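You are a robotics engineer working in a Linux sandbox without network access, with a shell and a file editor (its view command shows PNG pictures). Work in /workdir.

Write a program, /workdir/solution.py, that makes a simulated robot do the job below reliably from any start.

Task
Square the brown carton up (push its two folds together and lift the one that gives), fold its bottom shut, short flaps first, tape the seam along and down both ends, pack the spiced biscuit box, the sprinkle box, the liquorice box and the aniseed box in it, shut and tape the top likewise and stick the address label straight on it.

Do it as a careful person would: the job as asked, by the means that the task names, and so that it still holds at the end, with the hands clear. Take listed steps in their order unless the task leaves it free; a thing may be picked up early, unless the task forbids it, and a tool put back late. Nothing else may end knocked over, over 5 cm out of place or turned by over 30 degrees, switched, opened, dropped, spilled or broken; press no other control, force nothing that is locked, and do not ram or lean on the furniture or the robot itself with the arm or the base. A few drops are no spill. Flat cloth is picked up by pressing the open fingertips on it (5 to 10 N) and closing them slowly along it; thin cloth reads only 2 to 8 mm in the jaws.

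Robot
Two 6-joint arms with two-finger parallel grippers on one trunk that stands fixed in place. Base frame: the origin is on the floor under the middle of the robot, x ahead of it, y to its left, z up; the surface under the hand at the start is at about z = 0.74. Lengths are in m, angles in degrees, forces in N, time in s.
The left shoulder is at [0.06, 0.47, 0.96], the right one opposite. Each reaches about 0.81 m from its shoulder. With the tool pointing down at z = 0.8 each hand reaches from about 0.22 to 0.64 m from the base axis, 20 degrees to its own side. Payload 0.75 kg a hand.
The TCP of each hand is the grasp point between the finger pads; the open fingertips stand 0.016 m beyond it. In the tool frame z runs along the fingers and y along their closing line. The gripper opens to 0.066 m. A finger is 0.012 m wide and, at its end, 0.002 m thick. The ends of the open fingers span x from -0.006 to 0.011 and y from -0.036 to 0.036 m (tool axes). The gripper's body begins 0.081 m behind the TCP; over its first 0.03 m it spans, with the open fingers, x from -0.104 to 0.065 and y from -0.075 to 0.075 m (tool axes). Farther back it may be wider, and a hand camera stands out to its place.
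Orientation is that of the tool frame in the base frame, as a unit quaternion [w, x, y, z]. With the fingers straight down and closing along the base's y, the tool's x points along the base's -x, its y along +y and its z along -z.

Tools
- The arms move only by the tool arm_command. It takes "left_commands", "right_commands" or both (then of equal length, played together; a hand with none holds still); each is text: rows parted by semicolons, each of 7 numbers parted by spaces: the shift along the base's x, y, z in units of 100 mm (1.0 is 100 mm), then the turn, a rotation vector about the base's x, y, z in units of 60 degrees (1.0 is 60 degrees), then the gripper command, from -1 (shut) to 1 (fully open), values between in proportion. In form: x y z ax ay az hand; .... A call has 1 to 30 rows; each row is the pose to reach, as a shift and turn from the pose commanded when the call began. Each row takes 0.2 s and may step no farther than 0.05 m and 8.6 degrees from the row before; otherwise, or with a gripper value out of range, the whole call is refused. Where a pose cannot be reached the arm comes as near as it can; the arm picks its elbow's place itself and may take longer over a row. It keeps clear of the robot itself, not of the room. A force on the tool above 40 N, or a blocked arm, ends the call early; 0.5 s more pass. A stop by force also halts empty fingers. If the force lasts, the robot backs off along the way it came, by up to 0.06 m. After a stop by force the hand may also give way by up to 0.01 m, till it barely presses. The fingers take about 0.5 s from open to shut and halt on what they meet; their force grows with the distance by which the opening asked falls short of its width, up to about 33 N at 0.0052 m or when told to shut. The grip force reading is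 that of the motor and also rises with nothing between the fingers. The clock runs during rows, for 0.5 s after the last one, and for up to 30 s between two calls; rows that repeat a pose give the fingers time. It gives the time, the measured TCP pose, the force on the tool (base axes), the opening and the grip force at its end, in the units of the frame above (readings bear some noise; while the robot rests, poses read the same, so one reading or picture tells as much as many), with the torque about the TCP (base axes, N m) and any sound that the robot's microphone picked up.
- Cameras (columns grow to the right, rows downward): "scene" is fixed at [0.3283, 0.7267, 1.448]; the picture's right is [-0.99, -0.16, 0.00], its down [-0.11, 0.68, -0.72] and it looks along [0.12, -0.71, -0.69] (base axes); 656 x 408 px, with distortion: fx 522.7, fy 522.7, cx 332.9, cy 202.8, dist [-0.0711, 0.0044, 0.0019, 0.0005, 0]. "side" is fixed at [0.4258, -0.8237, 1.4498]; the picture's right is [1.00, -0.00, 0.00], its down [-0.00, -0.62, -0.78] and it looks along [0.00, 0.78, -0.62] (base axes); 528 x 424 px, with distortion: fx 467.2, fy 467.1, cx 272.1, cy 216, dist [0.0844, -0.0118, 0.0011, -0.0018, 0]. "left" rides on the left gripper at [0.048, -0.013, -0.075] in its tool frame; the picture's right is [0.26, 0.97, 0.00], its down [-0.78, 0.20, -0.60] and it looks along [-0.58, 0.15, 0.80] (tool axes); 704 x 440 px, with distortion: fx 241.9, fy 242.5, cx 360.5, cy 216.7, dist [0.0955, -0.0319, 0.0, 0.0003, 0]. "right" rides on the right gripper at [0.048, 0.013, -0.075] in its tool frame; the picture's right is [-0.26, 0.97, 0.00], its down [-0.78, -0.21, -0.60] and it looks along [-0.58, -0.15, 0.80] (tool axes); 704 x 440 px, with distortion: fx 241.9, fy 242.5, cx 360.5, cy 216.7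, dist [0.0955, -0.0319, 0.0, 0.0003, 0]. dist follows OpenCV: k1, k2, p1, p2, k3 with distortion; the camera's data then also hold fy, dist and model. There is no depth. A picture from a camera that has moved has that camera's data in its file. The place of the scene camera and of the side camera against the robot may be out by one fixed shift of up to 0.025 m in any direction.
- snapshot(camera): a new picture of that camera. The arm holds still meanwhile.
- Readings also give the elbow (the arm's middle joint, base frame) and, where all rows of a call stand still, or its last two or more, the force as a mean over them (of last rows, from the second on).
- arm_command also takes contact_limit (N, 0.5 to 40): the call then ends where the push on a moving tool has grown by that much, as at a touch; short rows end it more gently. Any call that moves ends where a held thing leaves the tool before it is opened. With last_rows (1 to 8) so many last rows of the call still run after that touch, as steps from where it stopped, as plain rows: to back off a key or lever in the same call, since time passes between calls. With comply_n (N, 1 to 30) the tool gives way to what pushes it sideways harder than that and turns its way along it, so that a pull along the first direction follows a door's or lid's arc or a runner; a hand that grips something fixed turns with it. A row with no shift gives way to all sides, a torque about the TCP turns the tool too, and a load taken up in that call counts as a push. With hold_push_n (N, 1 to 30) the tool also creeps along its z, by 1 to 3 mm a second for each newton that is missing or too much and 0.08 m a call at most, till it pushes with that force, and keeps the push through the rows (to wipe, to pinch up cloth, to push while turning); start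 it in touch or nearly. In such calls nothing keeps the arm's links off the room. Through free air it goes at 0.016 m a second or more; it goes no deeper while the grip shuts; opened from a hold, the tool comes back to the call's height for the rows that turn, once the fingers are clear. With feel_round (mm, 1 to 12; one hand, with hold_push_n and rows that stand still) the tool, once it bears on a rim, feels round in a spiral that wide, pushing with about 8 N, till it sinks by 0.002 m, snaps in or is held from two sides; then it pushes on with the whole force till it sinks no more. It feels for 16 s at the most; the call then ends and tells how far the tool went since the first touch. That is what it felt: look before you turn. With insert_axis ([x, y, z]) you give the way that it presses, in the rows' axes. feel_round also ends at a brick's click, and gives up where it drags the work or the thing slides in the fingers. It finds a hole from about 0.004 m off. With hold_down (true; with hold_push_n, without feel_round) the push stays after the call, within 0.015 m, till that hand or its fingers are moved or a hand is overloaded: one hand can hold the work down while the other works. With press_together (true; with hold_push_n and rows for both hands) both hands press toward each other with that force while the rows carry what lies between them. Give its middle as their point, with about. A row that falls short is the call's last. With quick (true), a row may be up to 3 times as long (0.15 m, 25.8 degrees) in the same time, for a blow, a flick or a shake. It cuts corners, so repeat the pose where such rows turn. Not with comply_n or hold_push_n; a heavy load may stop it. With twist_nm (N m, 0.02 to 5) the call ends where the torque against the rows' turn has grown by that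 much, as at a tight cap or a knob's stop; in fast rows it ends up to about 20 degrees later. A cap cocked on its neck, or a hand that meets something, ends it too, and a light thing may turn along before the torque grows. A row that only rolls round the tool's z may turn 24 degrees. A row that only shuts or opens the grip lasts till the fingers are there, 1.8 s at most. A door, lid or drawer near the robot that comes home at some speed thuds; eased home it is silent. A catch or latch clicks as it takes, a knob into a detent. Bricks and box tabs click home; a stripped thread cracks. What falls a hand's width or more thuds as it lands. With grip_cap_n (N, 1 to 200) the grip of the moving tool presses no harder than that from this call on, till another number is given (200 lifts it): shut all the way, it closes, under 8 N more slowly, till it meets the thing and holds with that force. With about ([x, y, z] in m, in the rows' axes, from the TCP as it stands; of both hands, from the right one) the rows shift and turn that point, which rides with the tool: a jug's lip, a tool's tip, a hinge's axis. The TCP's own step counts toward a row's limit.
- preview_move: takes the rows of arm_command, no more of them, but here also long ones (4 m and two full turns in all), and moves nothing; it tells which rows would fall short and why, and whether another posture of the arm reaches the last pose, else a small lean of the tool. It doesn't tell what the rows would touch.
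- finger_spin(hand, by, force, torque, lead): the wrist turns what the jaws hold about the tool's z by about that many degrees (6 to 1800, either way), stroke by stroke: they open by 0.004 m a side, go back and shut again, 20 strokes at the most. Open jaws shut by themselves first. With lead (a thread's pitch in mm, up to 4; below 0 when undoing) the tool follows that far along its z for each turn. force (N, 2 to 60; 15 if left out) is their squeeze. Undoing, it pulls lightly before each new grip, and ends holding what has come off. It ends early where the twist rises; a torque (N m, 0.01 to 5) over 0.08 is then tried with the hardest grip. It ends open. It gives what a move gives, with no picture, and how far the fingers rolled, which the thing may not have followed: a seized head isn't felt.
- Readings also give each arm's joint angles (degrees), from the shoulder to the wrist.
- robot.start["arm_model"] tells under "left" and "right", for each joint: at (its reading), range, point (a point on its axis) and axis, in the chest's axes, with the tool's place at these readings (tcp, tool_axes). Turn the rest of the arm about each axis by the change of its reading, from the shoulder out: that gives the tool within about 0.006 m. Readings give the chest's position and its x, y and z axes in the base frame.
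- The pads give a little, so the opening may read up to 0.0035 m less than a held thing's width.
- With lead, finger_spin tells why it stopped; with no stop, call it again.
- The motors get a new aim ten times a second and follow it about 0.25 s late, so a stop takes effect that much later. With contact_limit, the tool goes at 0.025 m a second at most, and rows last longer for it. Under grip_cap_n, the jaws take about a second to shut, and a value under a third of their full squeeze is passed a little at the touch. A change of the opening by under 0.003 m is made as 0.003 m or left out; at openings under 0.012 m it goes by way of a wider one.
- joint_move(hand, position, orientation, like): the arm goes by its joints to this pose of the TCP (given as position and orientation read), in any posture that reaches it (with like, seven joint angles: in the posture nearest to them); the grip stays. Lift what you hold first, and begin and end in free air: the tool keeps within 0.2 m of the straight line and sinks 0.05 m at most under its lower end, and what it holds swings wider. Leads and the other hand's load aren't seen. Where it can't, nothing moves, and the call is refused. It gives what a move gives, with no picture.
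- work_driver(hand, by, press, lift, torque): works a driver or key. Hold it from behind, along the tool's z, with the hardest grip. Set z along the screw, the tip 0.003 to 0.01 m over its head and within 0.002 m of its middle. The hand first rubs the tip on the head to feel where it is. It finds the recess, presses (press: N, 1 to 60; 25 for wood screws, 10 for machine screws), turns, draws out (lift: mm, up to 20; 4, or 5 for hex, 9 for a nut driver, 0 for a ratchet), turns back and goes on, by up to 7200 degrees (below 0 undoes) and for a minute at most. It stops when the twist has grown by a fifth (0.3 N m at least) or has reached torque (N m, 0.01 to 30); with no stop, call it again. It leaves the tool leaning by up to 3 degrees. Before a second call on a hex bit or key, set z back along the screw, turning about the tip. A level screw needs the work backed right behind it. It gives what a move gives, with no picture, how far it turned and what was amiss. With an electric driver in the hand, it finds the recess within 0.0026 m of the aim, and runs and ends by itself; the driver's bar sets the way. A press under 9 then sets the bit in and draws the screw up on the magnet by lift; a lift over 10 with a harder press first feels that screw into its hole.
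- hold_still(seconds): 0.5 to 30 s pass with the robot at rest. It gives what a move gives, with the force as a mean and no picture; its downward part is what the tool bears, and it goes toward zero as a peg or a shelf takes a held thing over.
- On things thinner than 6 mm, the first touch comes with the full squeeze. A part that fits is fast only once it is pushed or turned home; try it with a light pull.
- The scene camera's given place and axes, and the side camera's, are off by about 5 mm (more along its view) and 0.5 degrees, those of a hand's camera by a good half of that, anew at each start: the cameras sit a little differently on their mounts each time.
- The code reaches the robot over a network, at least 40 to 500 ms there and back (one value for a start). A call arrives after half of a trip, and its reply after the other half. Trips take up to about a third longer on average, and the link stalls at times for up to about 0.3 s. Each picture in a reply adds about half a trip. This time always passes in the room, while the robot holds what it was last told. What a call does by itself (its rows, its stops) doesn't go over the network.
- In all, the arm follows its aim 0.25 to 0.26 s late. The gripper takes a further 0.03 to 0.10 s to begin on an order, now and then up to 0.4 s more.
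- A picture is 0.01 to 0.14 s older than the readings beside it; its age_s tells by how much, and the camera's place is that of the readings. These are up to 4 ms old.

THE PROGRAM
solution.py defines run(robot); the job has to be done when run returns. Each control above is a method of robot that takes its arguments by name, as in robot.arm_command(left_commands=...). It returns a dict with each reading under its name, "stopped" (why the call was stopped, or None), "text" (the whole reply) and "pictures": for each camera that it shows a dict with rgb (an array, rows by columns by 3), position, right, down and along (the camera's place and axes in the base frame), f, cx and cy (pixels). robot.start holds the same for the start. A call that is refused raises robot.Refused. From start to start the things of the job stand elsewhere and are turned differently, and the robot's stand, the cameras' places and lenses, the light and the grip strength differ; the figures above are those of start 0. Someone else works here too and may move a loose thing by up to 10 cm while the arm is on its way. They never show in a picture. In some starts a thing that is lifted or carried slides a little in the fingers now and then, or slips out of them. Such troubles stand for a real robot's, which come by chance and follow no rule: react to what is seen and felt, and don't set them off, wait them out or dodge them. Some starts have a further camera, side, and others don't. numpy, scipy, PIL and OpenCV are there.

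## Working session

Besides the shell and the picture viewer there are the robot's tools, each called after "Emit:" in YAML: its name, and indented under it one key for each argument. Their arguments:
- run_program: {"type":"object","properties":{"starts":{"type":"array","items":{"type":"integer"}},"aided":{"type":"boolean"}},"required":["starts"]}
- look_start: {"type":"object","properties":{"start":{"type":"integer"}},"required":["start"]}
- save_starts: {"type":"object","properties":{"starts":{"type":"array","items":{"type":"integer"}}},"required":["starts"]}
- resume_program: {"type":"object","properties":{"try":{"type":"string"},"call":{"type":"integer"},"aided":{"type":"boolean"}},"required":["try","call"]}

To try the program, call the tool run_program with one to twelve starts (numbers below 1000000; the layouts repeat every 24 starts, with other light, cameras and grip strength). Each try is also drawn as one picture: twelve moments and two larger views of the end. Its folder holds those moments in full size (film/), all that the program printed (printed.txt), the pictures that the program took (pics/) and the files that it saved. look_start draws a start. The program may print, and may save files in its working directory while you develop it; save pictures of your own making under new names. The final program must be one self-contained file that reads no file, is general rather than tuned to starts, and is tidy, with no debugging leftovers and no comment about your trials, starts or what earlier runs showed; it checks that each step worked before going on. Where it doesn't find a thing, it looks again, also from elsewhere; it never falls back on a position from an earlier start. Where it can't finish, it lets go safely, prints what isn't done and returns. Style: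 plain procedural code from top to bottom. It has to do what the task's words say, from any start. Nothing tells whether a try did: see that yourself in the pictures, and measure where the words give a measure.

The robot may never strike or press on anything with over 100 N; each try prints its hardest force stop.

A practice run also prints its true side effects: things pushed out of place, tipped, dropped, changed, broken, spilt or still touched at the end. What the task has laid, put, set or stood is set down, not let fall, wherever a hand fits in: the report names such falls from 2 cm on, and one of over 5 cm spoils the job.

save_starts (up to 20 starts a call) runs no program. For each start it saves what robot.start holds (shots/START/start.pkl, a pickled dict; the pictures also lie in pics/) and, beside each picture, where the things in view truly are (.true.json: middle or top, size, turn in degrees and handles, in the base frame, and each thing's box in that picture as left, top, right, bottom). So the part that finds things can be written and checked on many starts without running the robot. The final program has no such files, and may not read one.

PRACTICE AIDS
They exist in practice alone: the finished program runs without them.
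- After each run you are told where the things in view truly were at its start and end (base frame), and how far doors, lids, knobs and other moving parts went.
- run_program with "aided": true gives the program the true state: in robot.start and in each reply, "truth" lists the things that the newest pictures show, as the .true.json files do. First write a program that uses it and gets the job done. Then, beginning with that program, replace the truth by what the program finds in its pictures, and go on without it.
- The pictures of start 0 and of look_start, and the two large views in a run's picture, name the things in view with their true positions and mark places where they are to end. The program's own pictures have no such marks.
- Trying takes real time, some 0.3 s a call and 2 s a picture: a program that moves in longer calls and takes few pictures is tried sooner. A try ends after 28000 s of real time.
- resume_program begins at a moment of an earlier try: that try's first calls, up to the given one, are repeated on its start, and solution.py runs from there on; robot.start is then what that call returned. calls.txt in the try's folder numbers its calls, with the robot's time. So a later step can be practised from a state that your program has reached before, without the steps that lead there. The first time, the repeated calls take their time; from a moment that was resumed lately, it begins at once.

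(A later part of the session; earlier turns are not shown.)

```bash
cd /workdir && cat src/see.py src/start.py src/sq.py src/stand.py src/flap.py
```

```text
LONG, SHORT, DEEP, CARD = 0.24, 0.17, 0.101, 0.0035
FINGER = np.array([(x, y, z) for z, xs, ys in ((0.018, (-0.008, 0.011), (-0.002, 0.005)),
                                                (-0.035, (-0.011, 0.028), (-0.002, 0.026)),
                                                (-0.062, (-0.014, 0.034), (-0.002, 0.036)))
                   for x in xs for y in ys])
LENS = {h: pose([0.048, 0.013 * m, -0.075], frame([-0.577, -0.1535 * m, 0.802], x=[-0.257 * m, 0.966, 0]))
        for h, m in MIRROR.items()}


def clear_of_fingers(view):
    """1 where a picture isn't covered by the fingers of its own hand."""
    mask = np.ones(view['rgb'].shape[:2], np.uint8)
    if view['camera'] in HANDS:
        for side in (1, -1):
            c = at(inv(LENS[view['camera']]), (FINGER + [0, view['opening'] / 2, 0]) * [1, side, 1])
            uv = c[:, :2] / np.maximum(c[:, 2:], 0.004) * 1.04 * view['K'][0, 0] + view['K'][:2, 2]
            cv2.fillConvexPoly(mask, cv2.convexHull(uv.astype(np.int32)), 0)
    return cv2.erode(mask, np.ones((11, 11), np.uint8))


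def colours(view):
    """Redness, yellowness and brightness of each pixel."""
    if 'colours' not in view:
        f = cv2.GaussianBlur(view['rgb'].astype(np.float32), (0, 0), 0.8) + 4
        view['colours'] = np.log(f[..., 0] / f[..., 1]), np.log(f[..., 1] / f[..., 2]), f.max(2)
        view['clear'] = clear_of_fingers(view).astype(np.float32)
    return view['colours']


def ramp(v, a, b):
    return np.clip((v - a) / (b - a), 0, 1)


def card_colour(view):
    red, yellow, bright = colours(view)
    return (ramp(red, 0.0, 0.1) * ramp(red, 0.55, 0.45) * ramp(yellow, 0.1, 0.18) * ramp(yellow, 0.68, 0.55)
            * ramp(bright, 30, 50))


def table_colour(view):
    red, yellow, bright = colours(view)
    return ramp(red, 0.03, -0.04) * ramp(yellow, -0.1, -0.03) * ramp(bright, 20, 35)


def warmth(view):
    f = view['rgb'].astype(np.float32)
    return cv2.GaussianBlur(2 * f[..., 0] - f[..., 1] - f[..., 2], (0, 0), 0.6) / 100


def edge_samples(a, b, inward, spacing=0.006):
    """Points along an edge, each with a second point along it and a third inside its face."""
    a, b = np.array(a, float), np.array(b, float)
    P = a + (b - a) * np.linspace(0.07, 0.93, max(3, int(np.linalg.norm(b - a) / spacing)))[:, None]
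    return np.stack([P, P + 0.002 * unit(b - a), P + 0.002 * unit(inward)], 1)


def find_edges(view, field, samples, reach, least=0.04):
    """Searches across each edge sample for the steepest rise of a field toward its inside."""
    p, along, inside = np.moveaxis(project(view, samples), 1, 0)
    n = (along - p)[:, ::-1] * [-1, 1]
    n *= (np.sign(((inside - p) * n).sum(1)) / (np.linalg.norm(n, axis=1) + 1e-9))[:, None]
    s = np.arange(-reach - 3, reach + 3.01, 0.5)
    uv = p[:, None] + n[:, None] * s[:, None]
    seen = cv2.erode((sample(view['clear'], uv) > 0.99).astype(np.uint8), np.ones((1, 11), np.uint8), borderValue=0)
    rise = gaussian_filter1d(sample(field, uv), 1.5 if reach < 10 else 3, axis=1, order=1) * seen
    k = np.clip((rise * (1 - 0.4 * np.abs(s) / reach)).argmax(1), 1, len(s) - 2)
    i = np.arange(len(k))
    a, b, c = rise[i, k - 1], rise[i, k], rise[i, k + 1]
    good = np.flatnonzero((b > least) & (a > 0) & (c > 0))
    at_s = s[k] + np.clip(0.25 * (a - c) / np.minimum(a - 2 * b + c, -1e-6), -0.25, 0.25)
    return good, (p + n * at_s[:, None])[good], n[good]


def edge_misses(view, P, found, T=None):
    good, uv, n = found
    return np.nan_to_num(((project(view, P[good], T) - uv) * n).sum(1), nan=50.0)


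def level_pose(x, y, yaw, z=TABLE):
    return pose([x, y, z], rz(np.radians(yaw)))


def flat_outline():
    """The upper outline of the flat carton, about the middle of its lower long wall."""
    low, high, a, d, c = 2 * CARD, 0.0132, LONG / 2, LONG / 2 - SHORT, -LONG / 2 - SHORT
    edges = [edge_samples([-0.05, a + 0.0005, low], [0.05, a + 0.0005, low], [0, -1, 0]),
             edge_samples([-0.05, c - 0.0005, high], [0.05, c - 0.0005, high], [0, 1, 0])]
    for s in (1, -1):
        edges += [edge_samples([s * 0.134, a - 0.003, low], [s * 0.134, d + 0.003, high], [-s, 0, 0]),
                  edge_samples([s * 0.1372, d - 0.003, high], [s * 0.1372, c + 0.003, high], [-s, 0, 0]),
                  edge_samples([s * 0.055, a - 0.003, low], [s * 0.133, a - 0.003, low], [0, -1, 0]),
                  edge_samples([s * 0.055, c + 0.003, high], [s * 0.137, c + 0.003, high], [0, 1, 0])]
    return np.concatenate(edges)


def calibrate(views, place, doubt=(60, 60, 20)):
    """Fits joint offsets, camera mounts and the flat carton's place to pictures of its outline."""
    cameras = sorted({v['camera'] for v in views})
    outline = flat_outline()
    spread = list(doubt) + [1.2, 0.8, 0.8, 2.5, 2.5, 5, 7, 7, 0.7] * 2
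    for camera in cameras:
        spread += [3.5, 3.5, 5, 0.3, 0.3, 0.3] if camera in HANDS else [15, 15, 15, 0.6, 0.6, 0.6]
    spread = np.array(spread)

    def unpack(x):
        x = x * spread
        C = level_pose(place[0] + x[0] / 1000, place[1] + x[1] / 1000, place[2] + x[2])
        return C, dict(zip(HANDS, x[3:21].reshape(2, 9))), dict(zip(cameras, x[21:].reshape(-1, 6)))

    def misses(x):
        C, offset, mount = unpack(x)
        P = at(C, outline[:, 0])
        return [edge_misses(v, P, f, camera_pose(v, offset.get(v['camera']), mount[v['camera']]))
                for v, f in zip(views, found)]

    x = np.zeros(len(spread))
    for reach in (50, 35, 20, 10, 5, 3):
        C, offset, mount = unpack(x)
        found = []
        for v in views:
            v['T'] = camera_pose(v, offset.get(v['camera']), mount[v['camera']])
            coarse = card_colour(v) * (1 - table_colour(v))
            found.append(find_edges(v, coarse if reach > 8 else warmth(v), at(C, outline), reach))
        for _ in range(3):
            r = np.concatenate(misses(x))
            J = np.array([np.concatenate(misses(x + d)) - r for d in np.eye(len(x)) * 0.01]).T / 0.01
            scale = max(reach / 5, 0.5)
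            w = 1 / (1 + (r / scale) ** 2) / (4 * scale) ** 2
            x = x - np.linalg.solve(J.T @ (J * w[:, None]) + np.eye(len(x)), J.T @ (w * r) + x)
    agree = [int((np.abs(r) < 1).sum()) for r in misses(x)]
    return (*unpack(x), agree)


CELL = 0.004
MAP_X, MAP_Y = np.meshgrid(np.arange(0.1, 0.9, CELL), np.arange(-0.76, 0.72, CELL))


def from_above(view, field, z):
    """A field of a picture laid out on a level over the table; 0 where it isn't seen."""
    colours(view)
    return sample(field * view['clear'], project(view, np.stack([MAP_X, MAP_Y, np.full(MAP_X.shape, z)], -1)))


def best_place(score, shape, reach, yaws):
    """Where a shape (a function of x and y) fits a map best: (fit, x, y, yaw)."""
    n = int(reach / CELL)
    X, Y = np.meshgrid(np.arange(-n, n + 1) * CELL, np.arange(-n, n + 1) * CELL)
    best = (-9.0,)
    for yaw in yaws:
        c, s = np.cos(np.radians(yaw)), np.sin(np.radians(yaw))
        kernel = shape(c * X + s * Y, c * Y - s * X).astype(np.float32)
        fit = cv2.filter2D(score, -1, kernel / np.abs(kernel).sum(), borderType=cv2.BORDER_CONSTANT)
        k = fit.argmax()
        best = max(best, (fit.flat[k], MAP_X.flat[k], MAP_Y.flat[k], yaw))
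    return best


def rectangle(length, width, rim):
    def shape(x, y):
        outside = np.maximum(np.abs(x) - length / 2, np.abs(y) - width / 2)
        return (outside < 0) - 1.0 * ((outside >= 0) & (outside < rim))
    return shape


def find_flat_carton(views):
    score = sum(from_above(v, card_colour(v) - table_colour(v), TABLE + 0.01) for v in views)
    fit, x, y, yaw = best_place(np.clip(score, -1, 1), rectangle(0.272, LONG + SHORT, 0.04), 0.31, range(-45, 46, 3))
    return (*at(level_pose(x, y, yaw), [0, SHORT / 2, 0])[:2], yaw) if fit > 0.4 else None


DOWN = frame(-UP, x=[-1, 0, 0])


def survey_poses(h, target, count):
    """Poses on a hand's own side whose camera sees the target, as unlike in their joints as may be."""
    found = []
    for x in (0.28, 0.38, 0.47):
        for out in (0.17, 0.26):
            for z in (0.93, 1.04):
                place = np.array([x, target[1] - MIRROR[h] * out, z])
                for roll in range(0, 360, 30):
                    for dip in (0, 20):
                        sight = frame(target - place - [0, 0, 0.05], x=rz(np.radians(roll))[:, 0]) @ rx(np.radians(-dip))
                        T = pose(place, sight @ LENS[h][:3, :3].T)
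                        q = posture(h, T)
                        if q is not None and 15 < q[4] < 112 and abs(q[3]) < 80 and abs(q[5]) < 120 and T[2, 2] < -0.35:
                            found.append((q, T))
    Q = np.array([q for q, _ in found]) * [1.5, 1, 1, 1, 1, 0.6]
    chosen = [int(np.abs(Q - Q.mean(0)).sum(1).argmin())]
    while len(chosen) < count:
        chosen.append(int(np.linalg.norm(Q[:, None] - Q[chosen], axis=2).min(1).argmax()))
    return [found[k][1] for k in sorted(chosen, key=lambda k: -Q[k, 5])]


def sighting(h, place, target, dip=15):
    """The handiest pose from which a hand's camera at a place sees the target clear of its fingers."""
    best = (1e9, None)
    for roll in range(0, 360, 15):
        sight = frame(np.subtract(target, place), x=rz(np.radians(roll))[:, 0]) @ rx(np.radians(-dip))
        T = pose(place, sight) @ inv(LENS[h])
        q = posture(h, T)
        if q is not None and 12 < q[4] < 115:
            best = min(best, (np.abs(q - S['q'][h]).sum() + 200 * T[2, 2], roll, T))
    return best[-1]


REST = {h: pose([0.33, -0.3 * m, 1.03], frame([0, 0.15 * m, -1], x=[-0.3, -m, 0])) for h, m in MIRROR.items()}


def survey():
    """Finds the flat carton and calibrates arms and cameras on it."""
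    travel(REST, 0.95)
    views = [look(camera) for camera in S['mount']]
    place = find_flat_carton(views)
    middle = at(level_pose(*place), [0, -SHORT / 2, 0])
    for left, right in zip(*[survey_poses(h, middle, 7) for h in HANDS]):
        travel({'left': left, 'right': right}, 0.92)
        views += [look(h) for h in HANDS]
    if TR:
        c = TR['brown carton']
        C, S['offset'], S['mount'], agree = calibrate(views, (*c['centre'][:2], c['yaw'] + 90), (0.4, 0.4, 0.3))
    else:
        C, S['offset'], S['mount'], agree = calibrate(views, place)
    print(np.round(place, 3), agree, {h: o.round(1) for h, o in S['offset'].items()})
    for h in HANDS:
        aim_here(h)
    travel(REST, 0.92)
    S['C'] = C


CORNER = {'left': np.array([-0.003, 0, 0.016]), 'right': np.array([0.008, 0, 0.016])}


def pusher(h, y, z, lean):
    """A hand leaning outward with a corner of its fingertips at (y, z) of the lying carton."""
    a = np.radians(lean)
    M = frame([0, MIRROR[h] * np.sin(a), -np.cos(a)], x=[0, 1, 0])
    return pose(np.array([0, y, z]) - M @ CORNER[h], M)


def on_arc(C, angle, squeeze=0.003, down=0.0):
    """Both hands on the two folds while the short walls stand at an angle."""
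    t = np.radians(angle)
    left, right = np.interp(angle, [25, 60, 100], [15, 32, 53]), np.interp(angle, [25, 55, 100, 135, 150], [20, 5, -30, -32, -22])
    face, past = np.radians(13 - right), 0.012
    y = -LONG / 2 - SHORT * np.cos(t) - 0.003 * np.sin(t) - past * np.sin(face) + squeeze
    z = 0.005 + SHORT * np.sin(t) - past * np.cos(face) - down
    return {'left': C @ pusher('left', LONG / 2 + CARD * np.sin(t) - squeeze, 0.011 * np.sin(np.radians(left)), left),
            'right': C @ pusher('right', y, z, right)}


def push_folds(C, height):
    """Pushes the folds together and lifts the upper one. True once the carton has opened."""
    across = C[:3, 1]
    start = {'left': C @ pusher('left', LONG / 2 + 0.008, 0.006, 15), 'right': C @ pusher('right', -LONG / 2 - SHORT - 0.012, height, 20)}
    travel({h: shifted(T, 0.1 * UP) for h, T in start.items()}, 0.88)
    settle({h: shifted(T, 0.1 * UP) for h, T in start.items()}, 0.006)
    go({h: shifted(T, 0.02 * UP) for h, T in start.items()}, dict(start, left_grip=0.05, right_grip=0.05, step=0.006), rest=1)
    settle(start, 0.001, 3)
    lift, drag, flat, before = 0.0, [], None, None
    for _ in range(60):
        tips = {h: at(inv(C), at(tool(h), CORNER[h])) for h in HANDS}
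        span, push = np.linalg.norm((tips['left'] - tips['right'])[1:]), -force('right') @ across
        if span > LONG + SHORT + 0.004:
            drag = drag[-1:] + [np.clip(push, 0, 8)]
        push -= np.mean(drag or [3])
        if span < LONG + SHORT - 0.008 and lift < 0.04:
            return False
        if flat is None and push > 4 and span < LONG + SHORT + 0.004 and before - span < 0.0007:
            flat = span
        before = span
        if flat and lift > 0.05 and span < flat - 0.005:
            return True
        if flat and (push > 8 or lift < 0.02) and lift < 0.07:
            lift += 0.005 if lift < 0.02 else 0.008
        station = steer({'left': C @ pusher('left', 0, 0, 15), 'right': C @ pusher('right', 0, height + lift, 20)},
                        free=across, limit=0.008 if flat else 0.002)
        station['left'][2, 3] = S['aim']['left'][2, 3] + np.clip((force('left')[2] - 7) / 2500, -0.0015, 0.0015)
        station['left'][:3, 3] -= across * np.clip(tips['left'][1] - LONG / 2, 0, 0.003) * (force('left') @ across < 22)
        station['right'][:3, 3] += across * np.clip(((13 if lift < 0.07 else 19) - push) / 2000, -0.001, 0.002 + lift / 30)
        if not go(station, rest=1, may_stop=True):
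            return False
        show('%.0f %.1f %.0f' % (lift * 1000, span * 1000, push), 1)
    return False


def on_flap(T, bend):
    """The right hand on the upper long flap of the lying tube T, with that flap bent outward."""
    flap = T @ pose([-DEEP / 2, 0, SHORT / 2 + CARD / 2], ry(np.radians(bend)))
    return flap @ pose([0.016 - FLAP, 0, 0], frame(rz(np.radians(25))[:, 0], x=[0, -1, 0]))


def stand_up(T, E):
    """Takes the lying tube T by a flap and rolls it on to its top flaps at E."""
    low = shifted(on_flap(T, 25), -0.012 * UP)
    edge = np.array([RIM + FLAP, 0, -SHORT / 2 - CARD])
    start, end = at(T, edge), at(E, [-SHORT / 2 - CARD, 0, -RIM - FLAP])
    way = []
    for a in range(10, 91, 10):
        s = min(a / 60, 1)
        R = between(T, E, s)[:3, :3] @ ry(np.radians(a))
        tube = pose(start + s * (end - start) + 0.015 * np.sin(np.pi * s) * UP - R @ edge, R)
        way.append(on_flap(tube, np.interp(a, [0, 60, 90], [25, 20, 0])))
    travel({'right': backed(low, 0.05)}, 1.02, {'right': [low] + way}, right_grip=OPEN)
    go({'right': shifted(low, -0.012 * UP), 'step': 0.012}, {'rows': 1}, {'right': low, 'right_grip': 0.03},
       {'right': on_flap(T, 25), 'right_grip': SHUT, 'rows': 3}, rest=3)
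    go(*[{'right': A} for A in way], step=0.02, turn=5, rest=1)
    release('right')


RIM, FLAP, TOP = DEEP / 2, 0.0868, 0.0525
OUT = {h: np.array([0, -m, 0]) for h, m in MIRROR.items()}


def leaning(h, lean):
    """A hand leaning toward its own end of the carton, with its fingers closing across the carton."""
    a = np.radians(lean)
    return frame(-OUT[h] * np.sin(a) - UP * np.cos(a), x=OUT[h])


def on_short_flap(h, E, angle, across, r, lean, aside=0):
    """Shut fingertips on the outside of the short flap at a hand's own end of the carton E."""
    a, M = np.radians(angle), ry(np.radians(aside)) @ leaning(h, lean)
    p = [across, 0, RIM - CARD] + OUT[h] * (LONG / 2 - r * np.sin(a) + CARD * np.cos(a)) + UP * (r * np.cos(a) + CARD * np.sin(a))
    return E @ pose(p - M @ [np.interp(angle + lean, [85, 95], [-0.003, 0.008]), 0, 0.016], M)


def holding_near_flap(h, E, angle=0):
    hinge = E @ pose([-SHORT / 2 - CARD / 2, 0, RIM], ry(np.radians(angle)))
    return hinge @ pose(0.09 * OUT[h] + (FLAP - 0.014) * UP, leaning(h, 40))


def on_long_flap(h, E, angle, side):
    """Shut fingertips on the outside of the near (side: -1) or far (1) long flap of the carton E."""
    a, M = np.radians(angle), leaning(h, 40)
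    p = 0.06 * OUT[h] + [side * (SHORT / 2 - 0.07 * np.sin(a) + CARD * np.cos(a)), 0, RIM + 0.07 * np.cos(a) + CARD * np.sin(a)]
    return E @ pose(p - M @ [0.008, 0, 0.016], M)


def overbend_right_flap(E, floppy):
    """The left hand holds the carton by its near flap while the right one bends its short flap far in."""
    hold, high = holding_near_flap('left', E), E[2, 3] + RIM + FLAP + 0.04
    deep = [on_short_flap('right', E, a, 0, np.interp(a, [90, 150], [0.068, 0.06]), np.interp(a, [60, 175], [25, -12]))
            for a in range(-25, 166, 10)]
    square = on_short_flap('right', E, 2, 0.05, 0.06, 25)
    outside = shifted(square, E[:3, :3] @ OUT['right'] * 0.05)
    travel({'left': backed(hold, 0.05), 'right': outside if floppy else deep[0]}, high, {'left': [hold], 'right': deep}, right_grip=SHUT)
    grasp('left', hold)
    if floppy:
        first = [on_short_flap('right', E, a, -0.066, 0.068, 25, 20) for a in range(-25, 76, 10)]
        go({'right': square, 'step': 0.012}, {'right': square, 'rows': 2}, {'right': first[0]})
        dprint('sq')
        go(*[{'right': T} for T in first + first[:3:-1]], step=0.012)
        dprint('first')
        deep = deep[4:]
    go(*[{'right': T} for T in deep[:-8]], step=0.012)
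    dprint('R90')
    go(*[{'right': T} for T in deep[-8:]], step=0.012, rest=2)
    dprint('Rmax')
    go(*[{'right': T} for T in deep[:-12:-1]], step=0.015)
    release('left')
    dprint('Rrest')


def fold_the_rest(E):
    """The left hand holds its short flap down until the near long flap lies over it; then the far flap follows."""
    high = E[2, 3] + RIM + FLAP + 0.04
    near = [holding_near_flap('right', E, a) for a in range(0, 51, 10)]
    short = [on_short_flap('left', E, a, 0.015, np.interp(a, [30, 90], [0.065, 0.05]), np.interp(a, [0, 80], [30, 45]))
             for a in range(-25, 106, 10)]
    travel({'left': short[0], 'right': backed(near[0], 0.05)}, high, {'left': short, 'right': near}, left_grip=SHUT)
    grasp('right', near[0])
    go(*[{'left': T} for T in short], step=0.01, rest=1)
    dprint('L')
    go(*[{'right': T} for T in near], turn=4, rest=1)
    dprint('near')
    go({'left': backed(short[-1], 0.07)})
    far = [on_long_flap('left', E, a, 1) for a in range(-25, 96, 10)]
    travel({'left': far[0]}, high, {'left': far})
    go(*[{'left': T} for T in far], step=0.01, rest=1)
    dprint('far')
    go({'right': near[2]}, turn=5)
    release('right', gap=0.03)
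    last = [on_long_flap('right', E, a, -1) for a in range(5, 96, 10)]
    travel({'right': last[0]}, high, {'right': last}, right_grip=SHUT)
    go(*[{'right': T} for T in last], step=0.01, rest=2)
    dprint('both')
    go(*[{'left': far[k - 1], 'right': last[k - 1]} for k in range(-1, -7, -1)], step=0.015)
    dprint('rest')
```

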